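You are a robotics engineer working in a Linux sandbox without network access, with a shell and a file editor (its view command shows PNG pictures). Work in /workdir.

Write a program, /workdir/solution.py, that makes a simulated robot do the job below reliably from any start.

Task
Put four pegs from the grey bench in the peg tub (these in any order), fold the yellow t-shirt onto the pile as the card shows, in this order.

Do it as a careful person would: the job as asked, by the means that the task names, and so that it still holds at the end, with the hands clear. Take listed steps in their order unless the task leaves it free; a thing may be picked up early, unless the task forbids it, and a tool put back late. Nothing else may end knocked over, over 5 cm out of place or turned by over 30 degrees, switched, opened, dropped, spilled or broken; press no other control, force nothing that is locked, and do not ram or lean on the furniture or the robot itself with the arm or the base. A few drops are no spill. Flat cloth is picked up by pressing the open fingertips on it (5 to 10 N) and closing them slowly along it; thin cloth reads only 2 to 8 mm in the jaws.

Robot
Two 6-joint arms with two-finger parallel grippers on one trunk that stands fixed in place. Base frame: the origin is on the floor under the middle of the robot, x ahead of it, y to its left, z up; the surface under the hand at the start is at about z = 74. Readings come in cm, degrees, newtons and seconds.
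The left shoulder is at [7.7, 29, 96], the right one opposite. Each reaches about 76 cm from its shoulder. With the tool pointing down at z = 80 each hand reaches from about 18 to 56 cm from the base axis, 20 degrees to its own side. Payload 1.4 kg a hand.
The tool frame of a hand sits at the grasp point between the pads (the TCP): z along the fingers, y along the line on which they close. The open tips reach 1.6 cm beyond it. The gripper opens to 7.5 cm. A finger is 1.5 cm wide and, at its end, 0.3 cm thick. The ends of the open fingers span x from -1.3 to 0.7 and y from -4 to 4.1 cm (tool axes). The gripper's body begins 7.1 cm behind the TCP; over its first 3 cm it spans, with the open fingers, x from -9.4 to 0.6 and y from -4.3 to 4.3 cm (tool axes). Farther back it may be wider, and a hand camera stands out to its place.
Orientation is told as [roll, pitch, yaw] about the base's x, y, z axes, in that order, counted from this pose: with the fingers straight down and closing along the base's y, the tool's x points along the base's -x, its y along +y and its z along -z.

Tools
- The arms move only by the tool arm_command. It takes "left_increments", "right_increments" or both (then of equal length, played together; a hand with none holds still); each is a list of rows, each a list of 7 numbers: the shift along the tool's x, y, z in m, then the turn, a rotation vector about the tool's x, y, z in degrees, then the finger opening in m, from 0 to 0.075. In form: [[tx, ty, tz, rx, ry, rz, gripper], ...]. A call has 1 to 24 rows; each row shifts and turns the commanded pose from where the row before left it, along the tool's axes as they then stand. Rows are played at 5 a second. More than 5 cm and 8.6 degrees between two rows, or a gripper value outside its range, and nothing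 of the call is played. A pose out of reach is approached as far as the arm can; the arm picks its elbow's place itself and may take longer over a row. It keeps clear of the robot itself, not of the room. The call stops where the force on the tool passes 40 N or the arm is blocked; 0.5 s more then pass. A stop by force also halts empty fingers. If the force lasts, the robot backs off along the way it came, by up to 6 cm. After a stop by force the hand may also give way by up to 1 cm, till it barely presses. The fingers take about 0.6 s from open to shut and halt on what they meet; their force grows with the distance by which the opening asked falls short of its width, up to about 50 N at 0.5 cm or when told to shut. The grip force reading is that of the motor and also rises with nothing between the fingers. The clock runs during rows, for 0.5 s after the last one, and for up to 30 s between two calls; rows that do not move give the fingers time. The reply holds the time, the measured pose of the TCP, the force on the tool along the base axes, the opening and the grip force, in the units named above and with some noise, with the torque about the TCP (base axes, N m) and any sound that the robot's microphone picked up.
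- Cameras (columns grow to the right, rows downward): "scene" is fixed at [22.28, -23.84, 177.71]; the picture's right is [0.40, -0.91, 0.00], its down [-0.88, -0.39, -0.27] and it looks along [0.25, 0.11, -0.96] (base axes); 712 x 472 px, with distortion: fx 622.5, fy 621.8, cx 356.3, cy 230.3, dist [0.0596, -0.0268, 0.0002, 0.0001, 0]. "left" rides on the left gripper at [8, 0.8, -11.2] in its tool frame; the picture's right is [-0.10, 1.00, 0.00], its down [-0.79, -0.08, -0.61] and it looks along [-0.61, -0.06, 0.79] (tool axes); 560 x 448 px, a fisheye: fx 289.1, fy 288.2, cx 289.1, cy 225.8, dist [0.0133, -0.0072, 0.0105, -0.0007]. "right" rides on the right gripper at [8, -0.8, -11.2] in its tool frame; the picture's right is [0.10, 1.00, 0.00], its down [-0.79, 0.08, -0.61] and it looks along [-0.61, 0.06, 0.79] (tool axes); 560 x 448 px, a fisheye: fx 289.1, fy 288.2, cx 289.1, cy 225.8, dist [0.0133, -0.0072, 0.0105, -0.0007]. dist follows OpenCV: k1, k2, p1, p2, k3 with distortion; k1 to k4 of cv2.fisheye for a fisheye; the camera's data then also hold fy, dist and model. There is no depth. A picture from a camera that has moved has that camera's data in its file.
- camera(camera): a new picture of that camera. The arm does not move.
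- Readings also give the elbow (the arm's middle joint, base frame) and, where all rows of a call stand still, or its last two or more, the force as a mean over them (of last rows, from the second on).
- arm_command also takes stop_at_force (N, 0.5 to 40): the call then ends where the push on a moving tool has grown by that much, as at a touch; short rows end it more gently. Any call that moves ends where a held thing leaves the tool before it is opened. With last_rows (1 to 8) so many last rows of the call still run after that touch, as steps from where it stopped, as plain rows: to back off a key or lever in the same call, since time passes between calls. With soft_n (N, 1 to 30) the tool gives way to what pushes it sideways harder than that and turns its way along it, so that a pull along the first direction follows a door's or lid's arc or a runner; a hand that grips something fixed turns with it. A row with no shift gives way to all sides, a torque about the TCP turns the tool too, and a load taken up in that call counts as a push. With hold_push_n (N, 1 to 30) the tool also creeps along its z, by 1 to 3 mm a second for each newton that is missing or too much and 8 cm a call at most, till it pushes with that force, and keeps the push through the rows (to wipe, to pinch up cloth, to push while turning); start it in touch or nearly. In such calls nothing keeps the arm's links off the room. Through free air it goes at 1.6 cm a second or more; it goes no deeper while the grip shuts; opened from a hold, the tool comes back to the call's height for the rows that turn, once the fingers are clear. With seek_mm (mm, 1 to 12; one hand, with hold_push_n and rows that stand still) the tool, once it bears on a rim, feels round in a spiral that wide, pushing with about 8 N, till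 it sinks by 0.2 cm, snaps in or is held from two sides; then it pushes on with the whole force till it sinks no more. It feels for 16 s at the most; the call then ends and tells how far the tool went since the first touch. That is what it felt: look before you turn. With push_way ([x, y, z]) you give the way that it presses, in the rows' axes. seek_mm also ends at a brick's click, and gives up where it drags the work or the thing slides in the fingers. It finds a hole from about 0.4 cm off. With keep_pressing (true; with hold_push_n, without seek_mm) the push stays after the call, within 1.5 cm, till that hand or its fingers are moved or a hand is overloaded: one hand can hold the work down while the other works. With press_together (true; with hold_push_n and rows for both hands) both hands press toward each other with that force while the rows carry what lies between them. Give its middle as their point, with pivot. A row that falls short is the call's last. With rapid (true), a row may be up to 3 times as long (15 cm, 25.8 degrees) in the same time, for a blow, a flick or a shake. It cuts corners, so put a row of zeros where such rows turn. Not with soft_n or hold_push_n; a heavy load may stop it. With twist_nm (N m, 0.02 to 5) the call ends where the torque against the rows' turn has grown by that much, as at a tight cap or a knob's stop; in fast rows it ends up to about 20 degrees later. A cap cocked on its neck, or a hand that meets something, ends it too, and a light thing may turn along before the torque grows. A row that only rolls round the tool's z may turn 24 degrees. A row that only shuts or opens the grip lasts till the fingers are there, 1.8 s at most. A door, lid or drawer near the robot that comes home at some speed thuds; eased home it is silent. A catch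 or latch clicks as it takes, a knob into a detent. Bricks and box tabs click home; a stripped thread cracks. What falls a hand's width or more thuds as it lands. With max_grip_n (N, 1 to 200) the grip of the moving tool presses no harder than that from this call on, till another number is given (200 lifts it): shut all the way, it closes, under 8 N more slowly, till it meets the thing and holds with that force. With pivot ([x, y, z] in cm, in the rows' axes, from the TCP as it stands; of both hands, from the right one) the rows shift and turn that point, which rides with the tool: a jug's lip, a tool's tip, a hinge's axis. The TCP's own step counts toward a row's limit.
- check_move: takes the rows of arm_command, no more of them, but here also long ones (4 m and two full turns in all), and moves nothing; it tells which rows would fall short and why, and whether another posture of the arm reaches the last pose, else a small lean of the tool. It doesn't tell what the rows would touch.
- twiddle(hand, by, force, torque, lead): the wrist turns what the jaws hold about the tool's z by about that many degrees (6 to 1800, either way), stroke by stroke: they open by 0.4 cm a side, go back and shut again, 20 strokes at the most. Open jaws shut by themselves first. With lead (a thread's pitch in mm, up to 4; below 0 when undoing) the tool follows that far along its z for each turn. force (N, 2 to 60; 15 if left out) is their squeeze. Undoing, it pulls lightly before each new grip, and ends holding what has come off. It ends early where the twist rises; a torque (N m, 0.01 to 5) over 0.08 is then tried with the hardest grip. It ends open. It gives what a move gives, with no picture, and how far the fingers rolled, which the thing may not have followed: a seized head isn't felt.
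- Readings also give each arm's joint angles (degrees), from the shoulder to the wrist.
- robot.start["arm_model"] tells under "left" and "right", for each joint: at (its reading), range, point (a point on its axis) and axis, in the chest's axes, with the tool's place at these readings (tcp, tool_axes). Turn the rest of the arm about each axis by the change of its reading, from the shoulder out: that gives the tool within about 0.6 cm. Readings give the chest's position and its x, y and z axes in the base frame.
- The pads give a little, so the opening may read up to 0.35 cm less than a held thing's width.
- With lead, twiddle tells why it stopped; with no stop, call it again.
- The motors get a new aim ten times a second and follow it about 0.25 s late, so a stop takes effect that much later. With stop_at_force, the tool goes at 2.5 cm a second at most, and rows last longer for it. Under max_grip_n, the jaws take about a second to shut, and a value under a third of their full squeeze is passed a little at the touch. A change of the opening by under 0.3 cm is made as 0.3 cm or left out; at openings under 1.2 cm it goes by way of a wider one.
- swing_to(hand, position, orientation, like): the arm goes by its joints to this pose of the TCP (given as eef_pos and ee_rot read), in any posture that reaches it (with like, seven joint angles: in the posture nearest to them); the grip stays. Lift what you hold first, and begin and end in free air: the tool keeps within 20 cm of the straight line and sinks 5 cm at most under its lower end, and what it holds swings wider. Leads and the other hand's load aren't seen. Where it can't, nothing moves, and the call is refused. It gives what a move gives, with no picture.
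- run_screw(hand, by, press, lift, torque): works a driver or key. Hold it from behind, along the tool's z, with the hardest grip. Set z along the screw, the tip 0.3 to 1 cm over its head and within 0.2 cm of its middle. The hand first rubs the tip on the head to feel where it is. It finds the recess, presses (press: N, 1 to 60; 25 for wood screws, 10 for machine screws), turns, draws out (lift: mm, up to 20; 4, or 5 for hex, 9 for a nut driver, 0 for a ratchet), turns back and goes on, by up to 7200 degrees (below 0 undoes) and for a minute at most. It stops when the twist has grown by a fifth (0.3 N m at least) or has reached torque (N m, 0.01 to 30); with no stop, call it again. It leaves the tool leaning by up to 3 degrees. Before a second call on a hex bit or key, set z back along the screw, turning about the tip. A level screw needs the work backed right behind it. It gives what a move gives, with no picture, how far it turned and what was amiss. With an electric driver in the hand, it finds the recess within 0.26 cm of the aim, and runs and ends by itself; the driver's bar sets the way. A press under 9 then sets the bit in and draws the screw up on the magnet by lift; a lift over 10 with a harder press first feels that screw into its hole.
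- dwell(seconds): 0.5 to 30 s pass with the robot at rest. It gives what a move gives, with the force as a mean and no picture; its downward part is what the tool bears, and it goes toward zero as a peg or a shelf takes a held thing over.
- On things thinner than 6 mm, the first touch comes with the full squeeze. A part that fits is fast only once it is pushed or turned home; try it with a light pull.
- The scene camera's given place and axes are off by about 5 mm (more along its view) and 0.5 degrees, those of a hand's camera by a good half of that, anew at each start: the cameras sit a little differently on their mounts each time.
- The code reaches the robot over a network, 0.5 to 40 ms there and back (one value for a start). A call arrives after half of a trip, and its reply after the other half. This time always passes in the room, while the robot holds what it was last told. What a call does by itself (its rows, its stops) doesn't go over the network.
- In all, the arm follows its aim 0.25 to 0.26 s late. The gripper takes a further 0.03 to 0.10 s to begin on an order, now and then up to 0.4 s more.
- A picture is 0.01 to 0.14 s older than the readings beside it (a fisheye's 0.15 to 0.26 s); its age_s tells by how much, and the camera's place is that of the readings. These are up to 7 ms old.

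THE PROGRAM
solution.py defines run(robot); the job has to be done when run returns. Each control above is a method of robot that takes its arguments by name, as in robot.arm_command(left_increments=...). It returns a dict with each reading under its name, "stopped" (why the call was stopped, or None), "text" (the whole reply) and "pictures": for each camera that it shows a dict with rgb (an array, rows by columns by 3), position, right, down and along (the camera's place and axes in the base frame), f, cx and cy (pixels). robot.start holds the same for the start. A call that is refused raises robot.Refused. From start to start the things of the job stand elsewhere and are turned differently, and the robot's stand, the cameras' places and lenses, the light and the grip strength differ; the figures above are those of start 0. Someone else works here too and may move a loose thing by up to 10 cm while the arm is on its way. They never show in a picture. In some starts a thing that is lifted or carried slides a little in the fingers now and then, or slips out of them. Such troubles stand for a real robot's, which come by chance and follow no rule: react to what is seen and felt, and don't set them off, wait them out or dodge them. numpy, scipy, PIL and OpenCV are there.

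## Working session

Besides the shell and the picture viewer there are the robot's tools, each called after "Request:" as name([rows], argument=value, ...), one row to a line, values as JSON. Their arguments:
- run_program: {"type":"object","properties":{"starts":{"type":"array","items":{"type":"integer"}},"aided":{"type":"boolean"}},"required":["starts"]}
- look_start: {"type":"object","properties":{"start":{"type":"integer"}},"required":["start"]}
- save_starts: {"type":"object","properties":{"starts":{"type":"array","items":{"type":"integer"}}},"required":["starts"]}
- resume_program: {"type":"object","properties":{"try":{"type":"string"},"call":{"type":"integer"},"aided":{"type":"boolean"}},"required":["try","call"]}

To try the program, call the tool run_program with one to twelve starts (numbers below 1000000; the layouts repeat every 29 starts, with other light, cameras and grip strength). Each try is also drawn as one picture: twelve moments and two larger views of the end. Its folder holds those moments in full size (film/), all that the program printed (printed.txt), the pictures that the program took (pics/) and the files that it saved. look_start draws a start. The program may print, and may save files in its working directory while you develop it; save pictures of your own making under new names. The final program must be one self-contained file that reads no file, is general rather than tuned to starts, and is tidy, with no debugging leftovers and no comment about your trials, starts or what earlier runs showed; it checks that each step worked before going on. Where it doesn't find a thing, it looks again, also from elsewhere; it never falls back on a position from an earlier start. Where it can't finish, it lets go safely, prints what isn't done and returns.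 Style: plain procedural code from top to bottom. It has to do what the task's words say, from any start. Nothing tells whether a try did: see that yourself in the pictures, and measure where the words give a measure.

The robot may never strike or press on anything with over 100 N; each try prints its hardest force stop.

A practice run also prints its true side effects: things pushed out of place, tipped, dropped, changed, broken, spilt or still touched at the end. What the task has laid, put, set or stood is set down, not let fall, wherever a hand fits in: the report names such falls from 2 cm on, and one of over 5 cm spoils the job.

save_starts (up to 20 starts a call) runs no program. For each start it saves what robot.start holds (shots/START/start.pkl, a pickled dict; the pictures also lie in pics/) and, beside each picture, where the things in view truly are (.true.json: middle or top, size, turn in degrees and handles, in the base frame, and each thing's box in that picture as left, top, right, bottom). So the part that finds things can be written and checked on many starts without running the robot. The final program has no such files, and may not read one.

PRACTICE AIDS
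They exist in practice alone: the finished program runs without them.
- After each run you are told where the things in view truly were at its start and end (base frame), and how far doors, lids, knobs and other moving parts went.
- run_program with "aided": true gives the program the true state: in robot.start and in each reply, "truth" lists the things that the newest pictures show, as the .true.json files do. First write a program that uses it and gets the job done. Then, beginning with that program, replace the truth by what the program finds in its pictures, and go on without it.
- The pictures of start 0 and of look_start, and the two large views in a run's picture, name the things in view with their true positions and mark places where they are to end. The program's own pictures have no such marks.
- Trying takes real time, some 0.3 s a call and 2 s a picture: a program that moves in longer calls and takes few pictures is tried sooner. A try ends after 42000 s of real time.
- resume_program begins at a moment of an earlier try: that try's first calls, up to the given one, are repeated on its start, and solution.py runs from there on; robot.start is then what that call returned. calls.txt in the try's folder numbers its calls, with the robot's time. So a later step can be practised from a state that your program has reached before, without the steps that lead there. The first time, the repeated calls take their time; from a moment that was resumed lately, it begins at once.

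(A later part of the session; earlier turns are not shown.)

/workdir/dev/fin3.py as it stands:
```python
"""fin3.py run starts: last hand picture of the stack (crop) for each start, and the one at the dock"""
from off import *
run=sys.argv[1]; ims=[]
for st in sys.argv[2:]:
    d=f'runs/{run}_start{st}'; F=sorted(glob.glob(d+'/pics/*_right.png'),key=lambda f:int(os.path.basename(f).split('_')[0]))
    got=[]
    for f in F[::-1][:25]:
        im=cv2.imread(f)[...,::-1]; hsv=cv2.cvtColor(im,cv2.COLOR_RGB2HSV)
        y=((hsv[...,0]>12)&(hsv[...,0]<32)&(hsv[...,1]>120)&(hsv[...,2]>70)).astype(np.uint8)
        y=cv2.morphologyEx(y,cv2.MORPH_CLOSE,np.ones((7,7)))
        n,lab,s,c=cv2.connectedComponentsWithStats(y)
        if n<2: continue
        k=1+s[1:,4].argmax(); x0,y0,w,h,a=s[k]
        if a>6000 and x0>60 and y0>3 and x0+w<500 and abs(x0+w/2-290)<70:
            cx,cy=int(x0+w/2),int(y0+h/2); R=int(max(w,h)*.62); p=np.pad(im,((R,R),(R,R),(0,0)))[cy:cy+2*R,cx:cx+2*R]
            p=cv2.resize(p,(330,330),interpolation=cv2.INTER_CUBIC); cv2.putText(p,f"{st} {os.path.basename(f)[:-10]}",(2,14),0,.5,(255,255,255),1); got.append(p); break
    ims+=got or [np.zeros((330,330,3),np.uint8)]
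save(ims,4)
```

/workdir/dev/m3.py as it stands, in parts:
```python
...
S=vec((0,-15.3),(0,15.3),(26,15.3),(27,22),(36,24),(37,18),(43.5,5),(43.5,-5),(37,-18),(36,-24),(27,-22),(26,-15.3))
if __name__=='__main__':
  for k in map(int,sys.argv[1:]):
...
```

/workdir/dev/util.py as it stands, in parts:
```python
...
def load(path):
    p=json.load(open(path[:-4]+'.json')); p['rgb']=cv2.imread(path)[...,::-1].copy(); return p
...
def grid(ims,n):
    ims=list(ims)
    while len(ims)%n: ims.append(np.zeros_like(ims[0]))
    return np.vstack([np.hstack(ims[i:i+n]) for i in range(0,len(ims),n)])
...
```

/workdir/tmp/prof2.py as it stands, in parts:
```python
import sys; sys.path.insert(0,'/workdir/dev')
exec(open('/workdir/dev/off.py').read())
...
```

Request:
run_program(starts=[1026,1027,1028,1029,1030,1031,1032,1033,1034,1035,1036,1037])

```text
start 1026: the program ran to its end; ended at 1597 s after 986 calls; force stops 0; side effects: none; picture: runs/065_start1026/film.png
truly, at the start (base frame, cm): peg middle [41.4, 30.3, 74.8], turned 116.0 degrees; peg tub middle [55.1, 12.9, 76.3], turned -51.0 degrees; peg middle [40.6, 16.5, 74.8], turned -74.0 degrees; peg middle [27.8, 32.5, 74.8], turned -42.0 degrees; peg middle [30.6, 18.5, 74.8], turned 24.0 degrees; yellow t-shirt middle [43.6, -5.8, 76.2], its own corners (two of the hem, then the upper outer ends) [[39.0, -9.0, 74.3], [43.9, -5.1, 74.2], [47.9, -11.3, 74.1], [37.1, 4.7, 74.2]], the middle of its top edge [47.4, -1.5, 74.2], 22% lying open
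truly, at the end (base frame, cm): peg middle [56.6, 13.5, 75.2], turned -48.0 degrees; peg tub middle [55.1, 12.0, 76.3], turned -64.0 degrees; peg middle [55.7, 11.9, 75.2], turned -47.0 degrees; peg middle [55.9, 12.4, 76.8], turned 96.0 degrees; peg middle [54.0, 11.1, 75.2], turned -47.0 degrees; yellow t-shirt middle [47.4, -46.8, 79.9], its own corners (two of the hem, then the upper outer ends) [[53.7, -42.4, 78.7], [57.4, -52.6, 79.3], [49.9, -50.0, 79.6], [50.3, -41.9, 80.3]], the middle of its top edge [57.8, -41.1, 79.2], 27% lying open; folded green t-shirt middle [48.0, -46.4, 77.1], turned -69.0 degrees; folded blue t-shirt middle [48.2, -47.0, 75.0], turned -71.0 degrees

start 1027: the program ran to its end; ended at 1023 s after 671 calls; force stops 0; side effects: none; picture: runs/065_start1027/film.png
truly, at the start (base frame, cm): peg middle [41.0, -2.9, 74.8], turned 29.0 degrees; peg tub middle [68.2, 3.5, 76.3], turned -162.0 degrees; peg middle [46.5, -10.3, 74.8], turned 172.0 degrees; peg middle [42.1, 7.0, 74.8], turned 8.0 degrees; peg middle [45.5, 14.6, 74.8], turned -25.0 degrees; yellow t-shirt middle [53.2, -33.0, 76.2], its own corners (two of the hem, then the upper outer ends) [[47.9, -34.6, 74.3], [53.7, -32.4, 74.2], [55.7, -39.5, 74.1], [50.3, -21.0, 74.2]], the middle of its top edge [58.2, -30.0, 74.2], 22% lying open
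truly, at the end (base frame, cm): peg middle [68.5, 6.4, 75.2], turned -13.0 degrees; peg tub middle [68.1, 4.4, 76.3], turned -145.0 degrees; peg middle [68.6, 2.7, 75.2], turned -175.0 degrees; peg middle [67.2, 4.6, 75.9], turned -4.0 degrees; peg middle [68.1, 2.3, 76.8], turned -5.0 degrees; yellow t-shirt middle [54.5, -57.5, 79.8], its own corners (two of the hem, then the upper outer ends) [[61.0, -53.0, 79.0], [60.3, -67.8, 78.1], [62.6, -57.1, 78.9], [56.5, -55.5, 79.9]], the middle of its top edge [65.7, -54.5, 79.5], 28% lying open

start 1028: the program ran to its end; ended at 4022 s after 2355 calls; force stops 0; side effects: none; picture: runs/065_start1028/film.png
truly, at the start (base frame, cm): peg middle [46.2, 0.8, 74.8], turned -13.0 degrees; peg tub middle [53.1, 20.1, 76.3], turned 59.0 degrees; peg middle [40.1, 22.5, 74.8], turned -23.0 degrees; peg middle [30.3, 22.8, 74.8], turned 35.0 degrees; peg middle [27.4, 10.7, 74.8], turned 9.0 degrees; yellow t-shirt middle [52.1, -25.2, 76.2], its own corners (two of the hem, then the upper outer ends) [[47.5, -28.4, 74.3], [52.3, -24.5, 74.2], [56.4, -30.7, 74.1], [45.7, -14.7, 74.1]], the middle of its top edge [55.9, -20.9, 74.2], 22% lying open
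truly, at the end (base frame, cm): peg middle [60.4, 39.2, 75.2], turned -15.0 degrees; peg tub middle [60.0, 37.4, 76.3], turned 56.0 degrees; peg middle [59.8, 35.4, 75.2], turned -5.0 degrees; peg middle [60.5, 39.5, 76.8], turned -14.0 degrees; peg middle [59.3, 37.8, 75.2], turned -15.0 degrees; yellow t-shirt middle [36.6, 1.9, 74.7], its own corners (two of the hem, then the upper outer ends) [[57.7, 17.4, 75.1], [55.9, -12.1, 74.2], [25.7, -15.0, 74.1], [32.0, 23.0, 75.3]], the middle of its top edge [34.6, 0.6, 75.1], 69% lying open; folded green t-shirt middle [50.6, -47.3, 77.1], turned -65.0 degrees; folded blue t-shirt middle [50.9, -48.3, 75.0], turned -67.0 degrees
Stopped, as the shirt could not be spread. Not done: fold the shirt; lay it on the pile; put the tub back; take the hands aside.

start 1029: the program ran to its end; ended at 853 s after 550 calls; force stops 0; side effects: none; picture: runs/065_start1029/film.png
truly, at the start (base frame, cm): peg middle [31.4, 6.5, 74.8], turned 8.0 degrees; peg tub middle [63.2, 17.6, 76.3], turned 102.0 degrees; peg middle [28.4, 24.5, 74.8], turned -6.0 degrees; peg middle [39.8, 14.8, 74.8], turned 27.0 degrees; peg middle [51.0, 5.5, 74.8], turned 142.0 degrees; yellow t-shirt middle [44.6, -19.5, 76.2], its own corners (two of the hem, then the upper outer ends) [[39.7, -22.2, 74.3], [44.9, -18.9, 74.2], [48.3, -25.4, 74.1], [39.3, -8.4, 74.2]], the middle of its top edge [48.9, -15.7, 74.2], 22% lying open
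truly, at the end (base frame, cm): peg middle [63.7, 18.5, 75.2], turned -23.0 degrees; peg tub middle [63.3, 16.9, 76.3], turned 94.0 degrees; peg middle [62.5, 14.9, 75.2], turned 156.0 degrees; peg middle [63.9, 18.8, 76.8], turned 154.0 degrees; peg middle [62.5, 16.7, 75.2], turned -24.0 degrees; yellow t-shirt middle [42.3, -47.8, 80.0], its own corners (two of the hem, then the upper outer ends) [[49.3, -45.6, 79.6], [48.2, -49.4, 79.2], [46.0, -52.9, 80.0], [43.9, -42.2, 80.1]], the middle of its top edge [52.9, -47.3, 78.7], 25% lying open; folded green t-shirt middle [44.0, -48.4, 77.1], turned -88.0 degrees; folded blue t-shirt middle [44.0, -49.1, 75.0], turned -90.0 degrees

start 1030: the program ran to its end; ended at 2287 s after 1383 calls; force stops 0; side effects: none; picture: runs/065_start1030/film.png
truly, at the start (base frame, cm): peg middle [41.6, 3.1, 74.8], turned 22.0 degrees; peg tub middle [60.8, 19.2, 76.3], turned 124.0 degrees; peg middle [43.6, 22.1, 74.8], turned -4.0 degrees; peg middle [51.1, -5.3, 74.8], turned -164.0 degrees; peg middle [44.8, 17.5, 74.8], turned 16.0 degrees; yellow t-shirt middle [53.5, -18.7, 76.2], its own corners (two of the hem, then the upper outer ends) [[49.2, -22.1, 74.3], [53.8, -18.0, 74.2], [58.2, -23.9, 74.1], [46.5, -8.6, 74.2]], the middle of its top edge [57.1, -14.1, 74.2], 22% lying open
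truly, at the end (base frame, cm): peg middle [61.2, 19.4, 75.2], turned -23.0 degrees; peg tub middle [60.4, 18.4, 76.3], turned 116.0 degrees; peg middle [60.8, 17.3, 75.2], turned 164.0 degrees; peg middle [60.9, 20.2, 76.8], turned -18.0 degrees; peg middle [59.6, 18.3, 76.8], turned -9.0 degrees; yellow t-shirt middle [59.6, -55.3, 79.8], its own corners (two of the hem, then the upper outer ends) [[62.1, -50.0, 79.2], [66.6, -62.0, 79.2], [69.8, -57.0, 78.6], [64.1, -50.8, 78.9]], the middle of its top edge [70.9, -50.1, 78.3], 28% lying open

start 1031: the program ran to its end; ended at 287 s after 208 calls; force stops 0; side effects: none; picture: runs/065_start1031/film.png
truly, at the start (base frame, cm): peg middle [49.1, -10.8, 74.8], turned -35.0 degrees; peg tub middle [62.0, -24.3, 76.3], turned 129.0 degrees; peg middle [37.1, -25.4, 74.8], turned -53.0 degrees; peg middle [46.4, -15.4, 74.8], turned -33.0 degrees; peg middle [38.5, -16.1, 74.8], turned -18.0 degrees; yellow t-shirt middle [33.8, -45.0, 76.2], its own corners (two of the hem, then the upper outer ends) [[28.3, -44.5, 74.3], [34.4, -44.7, 74.2], [33.5, -52.0, 74.1], [35.8, -32.9, 74.2]], the middle of its top edge [39.5, -44.3, 74.2], 22% lying open
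truly, at the end (base frame, cm): peg middle [62.0, -23.1, 75.2], turned 2.0 degrees; peg tub middle [62.0, -24.3, 76.3], turned 129.0 degrees; peg middle [62.1, -25.9, 75.2], turned 5.0 degrees; peg middle [62.1, -22.8, 76.8], turned 3.0 degrees; peg middle [62.0, -25.8, 76.8], turned 6.0 degrees; yellow t-shirt middle [33.8, -45.0, 76.2], its own corners (two of the hem, then the upper outer ends) [[28.3, -44.5, 74.3], [34.4, -44.7, 74.2], [33.5, -52.0, 74.1], [35.8, -32.9, 74.2]], the middle of its top edge [39.5, -44.3, 74.2], 22% lying open
Stopped, as too little of the bench lies within reach of both hands. Not done: fold the shirt; lay it on the pile.

start 1032: the program ran to its end; ended at 1175 s after 740 calls; force stops 0; side effects: none; picture: runs/065_start1032/film.png
truly, at the start (base frame, cm): peg middle [60.2, 15.8, 74.8], turned 150.0 degrees; peg tub middle [49.1, -3.9, 76.3], turned 112.0 degrees; peg middle [33.7, 12.1, 74.8], turned -39.0 degrees; peg middle [46.5, 10.4, 74.8], turned -14.0 degrees; peg middle [47.1, 19.9, 74.8], turned 35.0 degrees; yellow t-shirt middle [52.2, -31.2, 76.2], its own corners (two of the hem, then the upper outer ends) [[47.8, -34.6, 74.3], [52.5, -30.5, 74.2], [56.8, -36.4, 74.1], [45.2, -21.0, 74.2]], the middle of its top edge [55.8, -26.7, 74.2], 22% lying open
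truly, at the end (base frame, cm): peg middle [50.5, -4.0, 75.2], turned -62.0 degrees; peg tub middle [49.2, -4.4, 76.3], turned 100.0 degrees; peg middle [49.1, -4.8, 75.2], turned -62.0 degrees; peg middle [50.3, -4.5, 76.8], turned 121.0 degrees; peg middle [47.5, -5.3, 75.2], turned -63.0 degrees; yellow t-shirt middle [56.6, -60.7, 79.7], its own corners (two of the hem, then the upper outer ends) [[58.5, -51.7, 79.0], [67.2, -66.6, 76.2], [64.2, -59.6, 78.9], [60.2, -59.8, 79.2]], the middle of its top edge [64.3, -52.7, 78.3], 30% lying open

start 1033: the program ran to its end; ended at 1122 s after 737 calls; force stops 0; side effects: none; picture: runs/065_start1033/film.png
truly, at the start (base frame, cm): peg middle [42.9, 23.0, 74.8], turned 4.0 degrees; peg tub middle [58.9, 18.7, 76.3], turned 109.0 degrees; peg middle [38.2, 18.9, 74.8], turned -6.0 degrees; peg middle [37.5, 1.0, 74.8], turned 8.0 degrees; peg middle [47.2, 31.4, 74.8], turned 4.0 degrees; yellow t-shirt middle [56.8, -9.5, 76.2], its own corners (two of the hem, then the upper outer ends) [[52.8, -13.4, 74.3], [57.0, -8.8, 74.2], [62.0, -14.3, 74.1], [48.8, -0.1, 74.2]], the middle of its top edge [60.0, -4.7, 74.2], 22% lying open
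truly, at the end (base frame, cm): peg middle [60.1, 19.5, 75.2], turned -10.0 degrees; peg tub middle [59.7, 18.0, 76.3], turned 103.0 degrees; peg middle [60.4, 17.6, 75.2], turned -13.0 degrees; peg middle [60.0, 18.7, 76.8], turned -22.0 degrees; peg middle [58.1, 16.2, 76.3], turned -34.0 degrees; yellow t-shirt middle [52.4, -53.6, 79.5], its own corners (two of the hem, then the upper outer ends) [[57.7, -50.1, 78.8], [54.2, -60.1, 79.9], [60.6, -56.4, 78.9], [60.7, -55.7, 79.2]], the middle of its top edge [64.1, -54.8, 77.7], 30% lying open

start 1034: the program ran to its end; ended at 2638 s after 1651 calls; force stops 1, the hardest at 40 N; side effects: none; picture: runs/065_start1034/film.png
truly, at the start (base frame, cm): peg middle [51.3, 19.7, 74.8], turned 132.0 degrees; peg tub middle [49.3, 1.1, 76.3], turned -68.0 degrees; peg middle [38.5, 23.5, 74.8], turned -15.0 degrees; peg middle [32.8, 15.8, 74.8], turned 25.0 degrees; peg middle [35.0, 7.7, 74.8], turned -34.0 degrees; yellow t-shirt middle [49.5, -28.4, 76.2], its own corners (two of the hem, then the upper outer ends) [[44.1, -29.8, 74.3], [50.0, -27.9, 74.2], [51.6, -35.1, 74.1], [47.3, -16.3, 74.2]], the middle of its top edge [54.6, -25.8, 74.2], 22% lying open
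truly, at the end (base frame, cm): peg middle [51.1, 1.1, 75.2], turned -47.0 degrees; peg tub middle [49.8, 0.4, 76.3], turned -73.0 degrees; peg middle [50.2, -0.2, 75.2], turned -47.0 degrees; peg middle [51.5, 2.2, 76.8], turned 141.0 degrees; peg middle [48.0, -0.7, 75.9], turned -57.0 degrees; yellow t-shirt middle [43.4, -61.4, 78.7], its own corners (two of the hem, then the upper outer ends) [[53.3, -52.1, 74.2], [52.2, -71.0, 79.4], [51.0, -67.6, 79.9], [48.6, -55.2, 78.6]], the middle of its top edge [52.8, -58.5, 79.4], 28% lying open; folded blue t-shirt middle [44.6, -65.4, 75.0], turned -100.0 degrees; folded green t-shirt middle [46.6, -65.1, 77.1], turned -93.0 degrees
Not done: the shirt lies on the pile, but not as neatly as the card asks.

start 1035: the program ran to its end; ended at 2005 s after 1230 calls; force stops 0; side effects: none; picture: runs/065_start1035/film.png
truly, at the start (base frame, cm): peg middle [57.8, 30.7, 74.8], turned -178.0 degrees; peg tub middle [56.0, 3.4, 76.3], turned 109.0 degrees; peg middle [43.1, 12.1, 74.8], turned 37.0 degrees; peg middle [53.1, 20.9, 74.8], turned 1.0 degrees; peg middle [37.9, 29.7, 74.8], turned -8.0 degrees; yellow t-shirt middle [53.2, -20.7, 76.2], its own corners (two of the hem, then the upper outer ends) [[47.8, -21.8, 74.3], [53.8, -20.3, 74.2], [55.0, -27.5, 74.1], [51.6, -8.5, 74.2]], the middle of its top edge [58.5, -18.4, 74.2], 22% lying open
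truly, at the end (base frame, cm): peg middle [57.5, 3.2, 75.2], turned -63.0 degrees; peg tub middle [56.1, 2.8, 76.3], turned 104.0 degrees; peg middle [56.1, 2.0, 75.2], turned -63.0 degrees; peg middle [56.9, 2.1, 76.8], turned 103.0 degrees; peg middle [54.3, 1.9, 75.2], turned -63.0 degrees; yellow t-shirt middle [52.9, -43.8, 79.6], its own corners (two of the hem, then the upper outer ends) [[58.3, -41.7, 79.3], [61.5, -49.5, 79.1], [62.7, -47.6, 78.4], [56.0, -43.6, 79.8]], the middle of its top edge [64.3, -39.0, 78.3], 28% lying open

start 1036: the program ran to its end; ended at 1505 s after 980 calls; force stops 0; side effects: none; picture: runs/065_start1036/film.png
truly, at the start (base frame, cm): peg middle [58.8, -15.4, 74.8], turned -164.0 degrees; peg tub middle [44.4, 2.7, 76.3], turned 82.0 degrees; peg middle [38.1, -22.1, 74.8], turned 5.0 degrees; peg middle [27.6, 4.1, 74.8], turned -19.0 degrees; peg middle [27.5, -7.2, 74.8], turned 10.0 degrees; yellow t-shirt middle [42.8, -39.3, 76.2], its own corners (two of the hem, then the upper outer ends) [[38.4, -42.7, 74.3], [43.1, -38.6, 74.2], [47.3, -44.6, 74.1], [36.0, -29.0, 74.2]], the middle of its top edge [46.5, -34.8, 74.2], 22% lying open
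truly, at the end (base frame, cm): peg middle [44.1, 3.2, 75.2], turned 33.0 degrees; peg tub middle [45.1, 2.3, 76.3], turned 74.0 degrees; peg middle [45.8, 1.5, 75.2], turned -143.0 degrees; peg middle [44.9, 3.2, 76.8], turned 135.0 degrees; peg middle [43.9, 1.5, 76.8], turned -38.0 degrees; yellow t-shirt middle [42.9, -75.3, 79.7], its own corners (two of the hem, then the upper outer ends) [[50.3, -72.5, 79.1], [48.6, -77.9, 78.9], [46.8, -78.5, 80.2], [51.7, -72.4, 79.0]], the middle of its top edge [53.8, -82.5, 78.3], 29% lying open; folded green t-shirt middle [44.3, -75.3, 77.1], turned -109.0 degrees

start 1037: the program ran to its end; ended at 1267 s after 821 calls; force stops 0; side effects: none; picture: runs/065_start1037/film.png
truly, at the start (base frame, cm): peg middle [29.8, 10.2, 74.8], turned 20.0 degrees; peg tub middle [41.9, 1.4, 76.3], turned -87.0 degrees; peg middle [28.7, -8.1, 74.8], turned 25.0 degrees; peg middle [38.9, 20.0, 74.8], turned -39.0 degrees; peg middle [51.6, 5.5, 74.8], turned -77.0 degrees; yellow t-shirt middle [54.6, -29.5, 76.2], its own corners (two of the hem, then the upper outer ends) [[49.4, -31.6, 74.3], [55.0, -29.0, 74.2], [57.5, -35.9, 74.1], [50.9, -17.8, 74.2]], the middle of its top edge [59.4, -26.3, 74.2], 22% lying open
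truly, at the end (base frame, cm): peg middle [43.3, 1.1, 75.2], turned -65.0 degrees; peg tub middle [41.6, 0.5, 76.3], turned -107.0 degrees; peg middle [41.8, 0.3, 75.2], turned 116.0 degrees; peg middle [43.0, 1.6, 76.8], turned -59.0 degrees; peg middle [39.9, -0.2, 75.2], turned -67.0 degrees; yellow t-shirt middle [43.0, -65.6, 79.6], its own corners (two of the hem, then the upper outer ends) [[47.8, -58.4, 78.3], [50.1, -69.3, 79.4], [47.9, -67.5, 79.6], [47.5, -60.7, 79.1]], the middle of its top edge [54.4, -61.7, 76.6], 28% lying open; folded green t-shirt middle [42.5, -65.7, 77.1], turned -68.0 degrees; folded blue t-shirt middle [42.5, -66.1, 75.0], turned -70.0 degrees
```

```bash
cd /workdir && python3 dev/fin3.py 065 1026 1027 1029 1030 1032 1033 1034 1035 1036 1037; ls runs/065_start1028 | head; ls runs/065_start1028/pics | wc -l; ls runs/065_start1028/pics | tail -n 4; cat runs/065_start1028/pics/$(ls runs/065_start1028/pics | grep json | tail -n 1)
```

```text
calls.txt
film
film.png
pics
printed.txt
solution.py
870
978_right.json
978_right.png
997_right.json
997_right.png
{"position": [20.41, -19.56, 116.96], "right": [-0.6503, 0.7574, -0.0579], "down": [0.2994, 0.3257, 0.8968], "along": [0.6981, 0.5659, -0.4386], "f": 289.1, "cx": 289.1, "cy": 225.8, "fy": 288.2, "dist": [0.0133, -0.0072, 0.0105, -0.0007], "model": "fisheye", "age_s": 0.157}
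```

View /workdir/tmp/s.png

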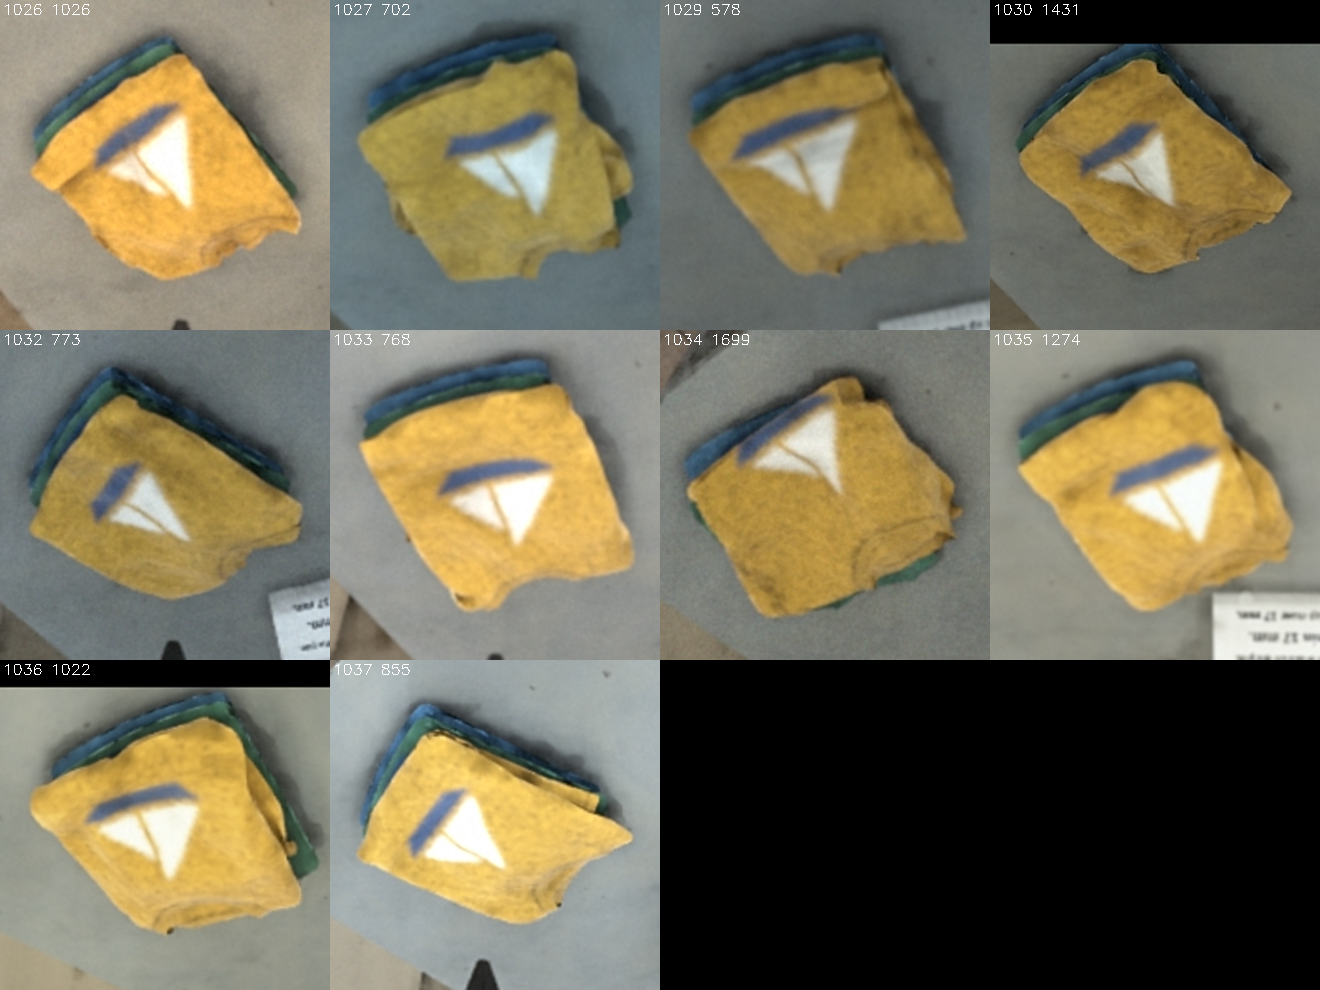

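View /workdir/runs/065_start1028/film.png

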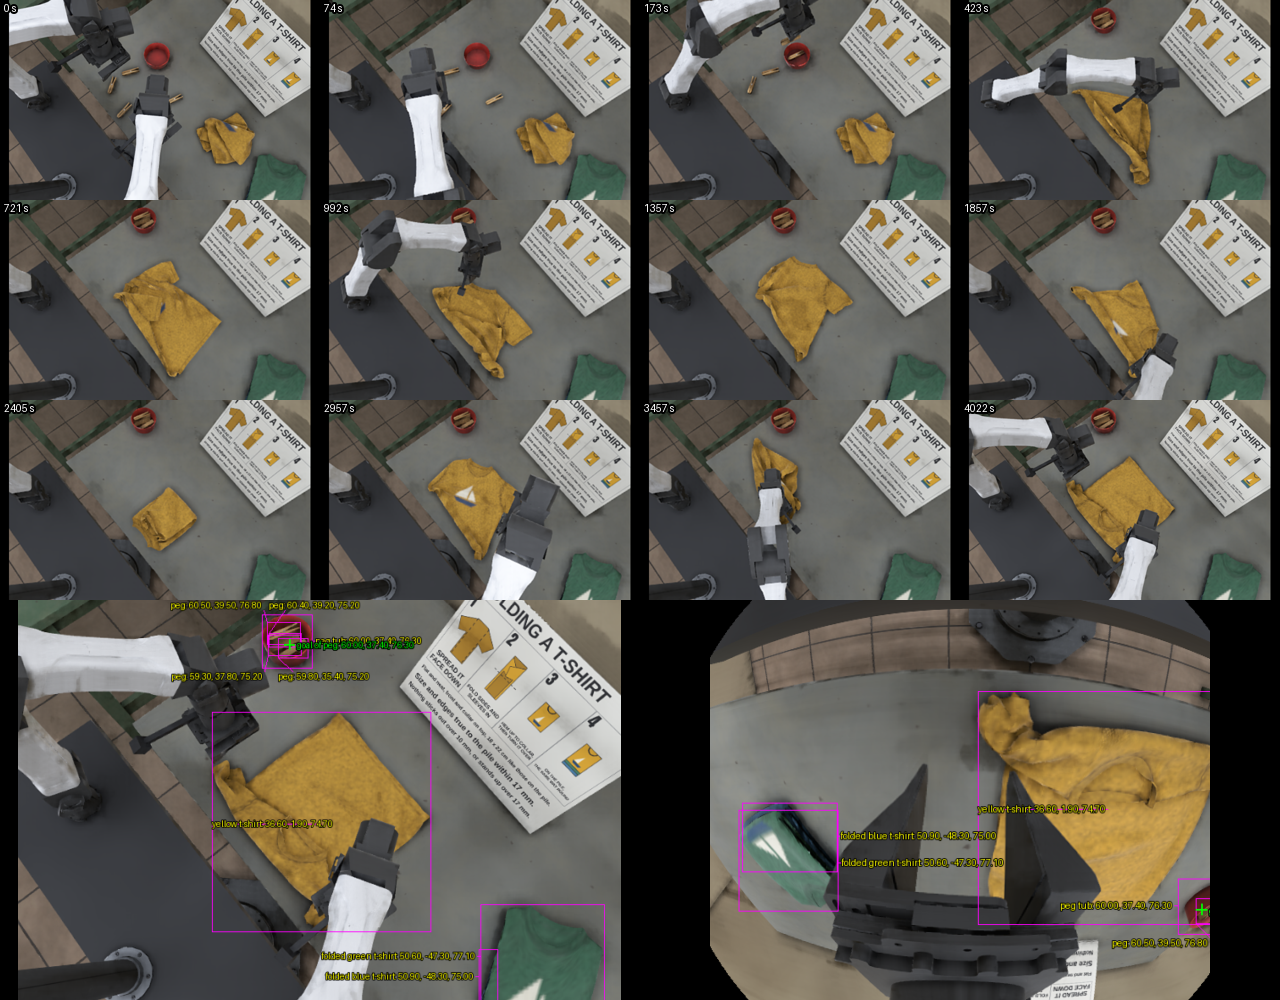

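```bash
cd /workdir && cat > dev/seq.py <<'E'
"""seq.py run start [from to]: raw top views of the high looks (no logs needed)"""
import sys,glob,os,json,numpy as np,cv2
sys.path.insert(0,'/workdir/dev'); import util
def tv(f,X,Y,z):
    c=json.load(open(f[:-4]+'.json')); R=np.array([c['right'],c['down'],c['along']])
    P=(np.stack([X,Y,np.full(X.shape,z)],-1)-c['position'])@R.T
    r=np.hypot(P[...,0],P[...,1]); th=np.arctan2(r,P[...,2]); k=c['dist']; td=th*(1+k[0]*th**2+k[1]*th**4+k[2]*th**6+k[3]*th**8)
    u=c['cx']+c['f']*td*P[...,0]/r; v=c['cy']+c['fy']*td*P[...,1]/r
    return cv2.remap(cv2.imread(f),u.astype(np.float32),v.astype(np.float32),cv2.INTER_LINEAR)
def looks(run,st):
    F=sorted((f for f in glob.glob(f'runs/{run}_start{st}/pics/*.png') if 'scene' not in f),key=lambda f:int(os.path.basename(f).split('_')[0]))
    return [(int(os.path.basename(f).split('_')[0]),f,json.load(open(f[:-4]+'.json'))) for f in F]
if __name__=='__main__':
    run,st=sys.argv[1:3]; a,b=map(int,sys.argv[3:5]); S=int(sys.argv[5]); N=int(sys.argv[6]); ims=[]; last=-99
    X,Y=np.meshgrid(np.linspace(82,8,S),np.linspace(40,-40,S),indexing='ij')
    for n,f,c in looks(run,st):
        if a<=n<=b and c['position'][2]>108 and c['along'][2]<-.55:
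            if n-last>12:
                im=tv(f,X,Y,74.4); cv2.putText(im,f"{n}{f[-9:-4][0].replace('_','l')}",(2,12),0,.42,(255,255,255),1); ims.append(im)
            last=n
    cv2.imwrite('tmp/s.png',util.grid(ims,N)); print(len(ims))
E
python3 dev/seq.py 065 1028 225 2500 165 9
```

```text
55
```

View /workdir/tmp/s.png

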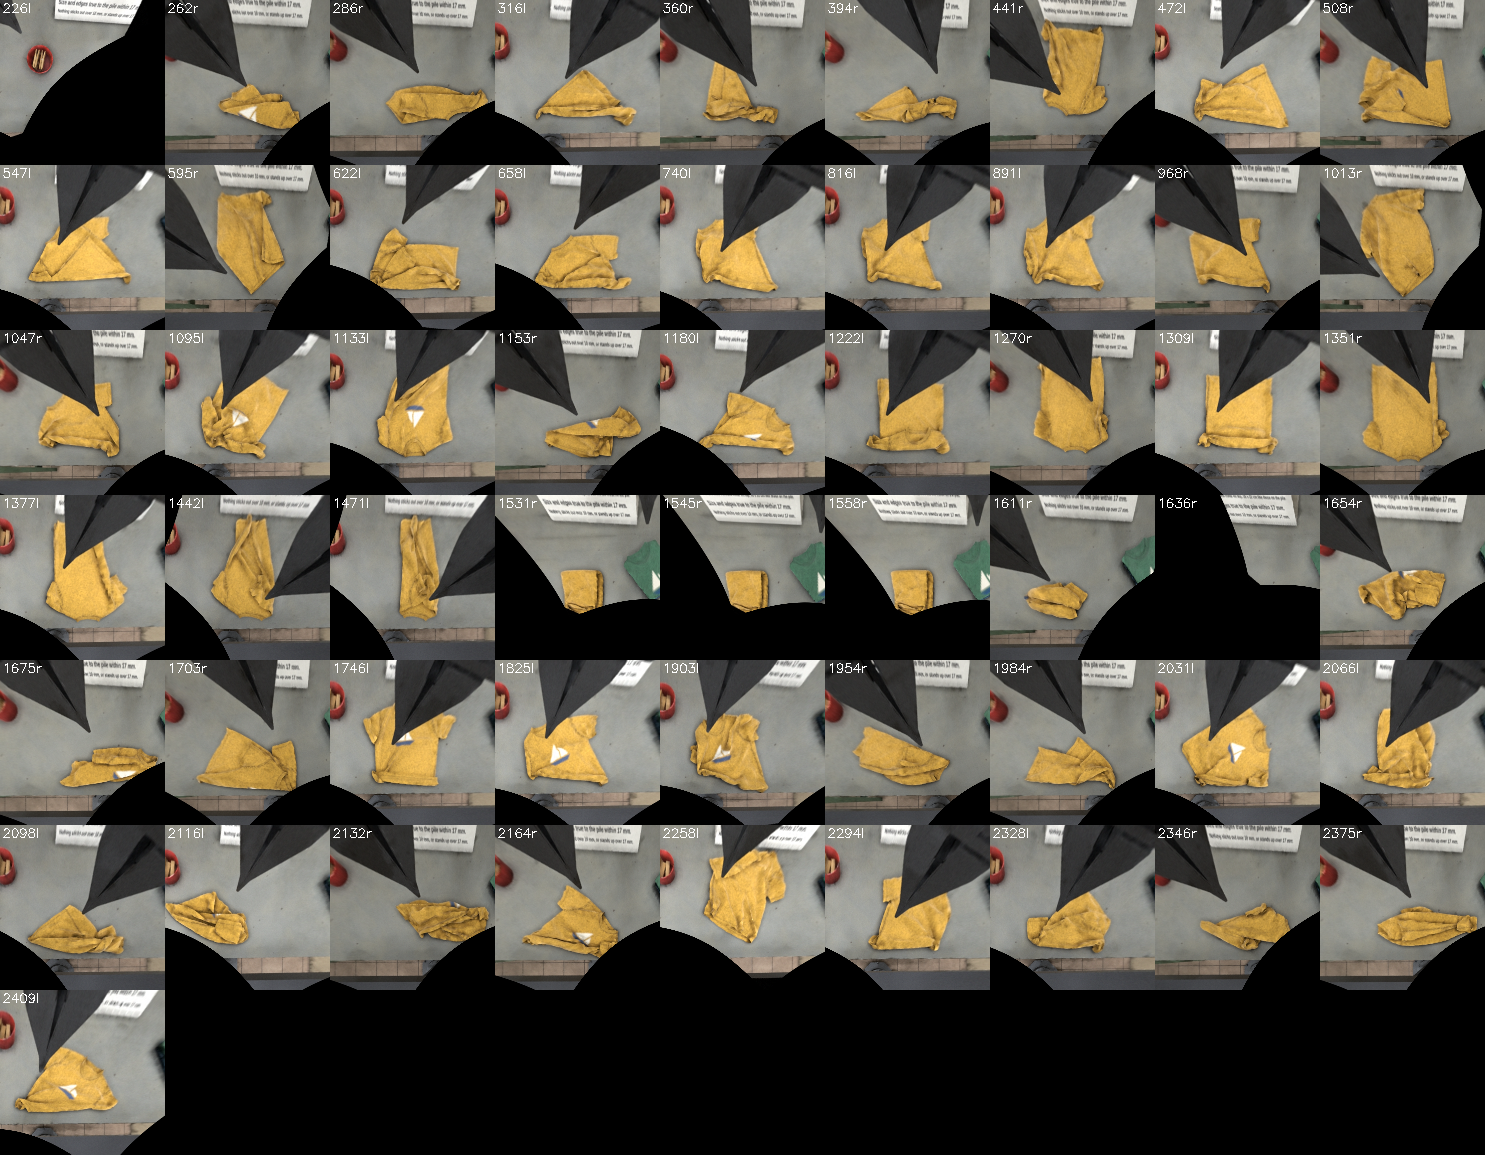

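```bash
cd /workdir && cat > tmp/seq2.py <<'E'
import sys; sys.path.insert(0,'/workdir/dev')
from seq import *
run,st=sys.argv[1:3]; R=list(map(int,sys.argv[5:])); S=int(sys.argv[3]); N=int(sys.argv[4]); ims=[]
X,Y=np.meshgrid(np.linspace(82,8,S),np.linspace(37,-37,S),indexing='ij')
for n,f,c in looks(run,st):
    if any(a<=n<=b for a,b in zip(R[::2],R[1::2])):
        print(n,f[-9:-4],np.round(c['position']),np.round(c['along'],1))
        if c['position'][2]>104:
            im=tv(f,X,Y,74.4); cv2.putText(im,f"{n}{f[-9:-4][0].replace('_','l')}",(2,12),0,.42,(255,255,255),1); ims.append(im)
cv2.imwrite('tmp/s.png',util.grid(ims,N))
E
python3 tmp/seq2.py 065 1028 250 6 655 820 1700 1830
```

```text
658 _left [ 25.  20. 112.] [ 0.6 -0.4 -0.7]
662 right [ 18. -26. 113.] [ 0.6  0.3 -0.7]
666 _left [ 17.  24. 113.] [ 0.6 -0.3 -0.7]
671 _left [35.  6. 96.] [ 0.5  0.4 -0.8]
673 right [ 41. -11.  97.] [ 0.4 -0.5 -0.8]
691 right [ 20. -20. 117.] [ 0.7  0.6 -0.4]
695 _left [ 30.  20. 117.] [ 0.8 -0.4 -0.4]
698 _left [ 34.  16. 116.] [ 0.8 -0.4 -0.4]
703 right [ 33. -19. 116.] [ 0.8  0.4 -0.4]
707 _left [ 15.  28. 117.] [ 0.9 -0.2 -0.4]
711 _left [44. 22. 97.] [-0.  -0.6 -0.8]
713 right [ 39. -24.  97.] [-0.   0.6 -0.8]
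729 right [ 20. -19. 117.] [ 0.7  0.6 -0.4]
734 _left [ 23.  23. 118.] [ 0.8 -0.4 -0.5]
737 _left [ 29.  16. 117.] [ 0.8 -0.5 -0.4]
740 _left [ 19.  24. 112.] [ 0.6 -0.3 -0.7]
744 right [ 28. -21. 117.] [ 0.8  0.4 -0.4]
748 _left [44. 14. 96.] [ 0.5  0.4 -0.8]
750 right [43. -1. 93.] [ 0.9 -0.  -0.4]
768 right [ 20. -20. 117.] [ 0.7  0.6 -0.4]
773 _left [ 30.  20. 117.] [ 0.8 -0.4 -0.4]
777 right [ 33. -18. 116.] [ 0.8  0.4 -0.4]
781 _left [ 34.  20. 116.] [ 0.9 -0.4 -0.4]
784 _left [ 35.  17. 116.] [ 0.8 -0.4 -0.4]
788 _left [44. 23. 97.] [-0.  -0.6 -0.8]
790 right [ 37. -25.  97.] [-0.   0.6 -0.8]
805 right [ 21. -20. 117.] [ 0.7  0.6 -0.4]
810 _left [ 23.  23. 118.] [ 0.8 -0.4 -0.5]
813 _left [ 29.  16. 117.] [ 0.8 -0.5 -0.4]
816 _left [ 19.  24. 112.] [ 0.6 -0.3 -0.7]
820 right [ 29. -21. 117.] [ 0.8  0.4 -0.4]
1703 right [ 25. -24. 113.] [ 0.6  0.3 -0.7]
1707 _left [ 19.  25. 112.] [ 0.6 -0.3 -0.7]
1711 right [ 13. -27. 113.] [ 0.6  0.3 -0.7]
1715 _left [24. 16. 96.] [ 0.4  0.5 -0.8]
1717 right [43. -2. 93.] [ 0.5  0.8 -0.4]
1735 _left [ 19.  20. 117.] [ 0.7 -0.6 -0.4]
1739 right [ 27. -20. 117.] [ 0.8  0.5 -0.4]
1743 _left [ 32.  19. 117.] [ 0.8 -0.4 -0.4]
1746 _left [ 20.  24. 113.] [ 0.6 -0.3 -0.7]
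1751 right [ 29. -20. 116.] [ 0.8  0.4 -0.4]
1755 _left [47.  7. 92.] [ 0.9  0.  -0.4]
1757 right [ 49. -11.  97.] [ 0.3 -0.5 -0.8]
1776 right [ 20. -20. 117.] [ 0.7  0.6 -0.4]
1780 _left [ 30.  19. 117.] [ 0.8 -0.4 -0.4]
1784 right [ 33. -17. 117.] [ 0.8  0.4 -0.4]
1788 _left [ 35.  18. 116.] [ 0.9 -0.4 -0.4]
1791 _left [ 14.  28. 117.] [ 0.9 -0.3 -0.4]
1795 _left [45. 24. 97.] [-0.  -0.6 -0.8]
1797 right [ 39. -22.  97.] [-0.   0.6 -0.8]
1817 _left [ 19.  21. 117.] [ 0.7 -0.6 -0.4]
1821 right [ 21. -22. 117.] [ 0.7  0.5 -0.4]
1825 _left [ 21.  26. 112.] [ 0.7 -0.2 -0.7]
1828 _left [ 28.  17. 118.] [ 0.8 -0.5 -0.4]
```

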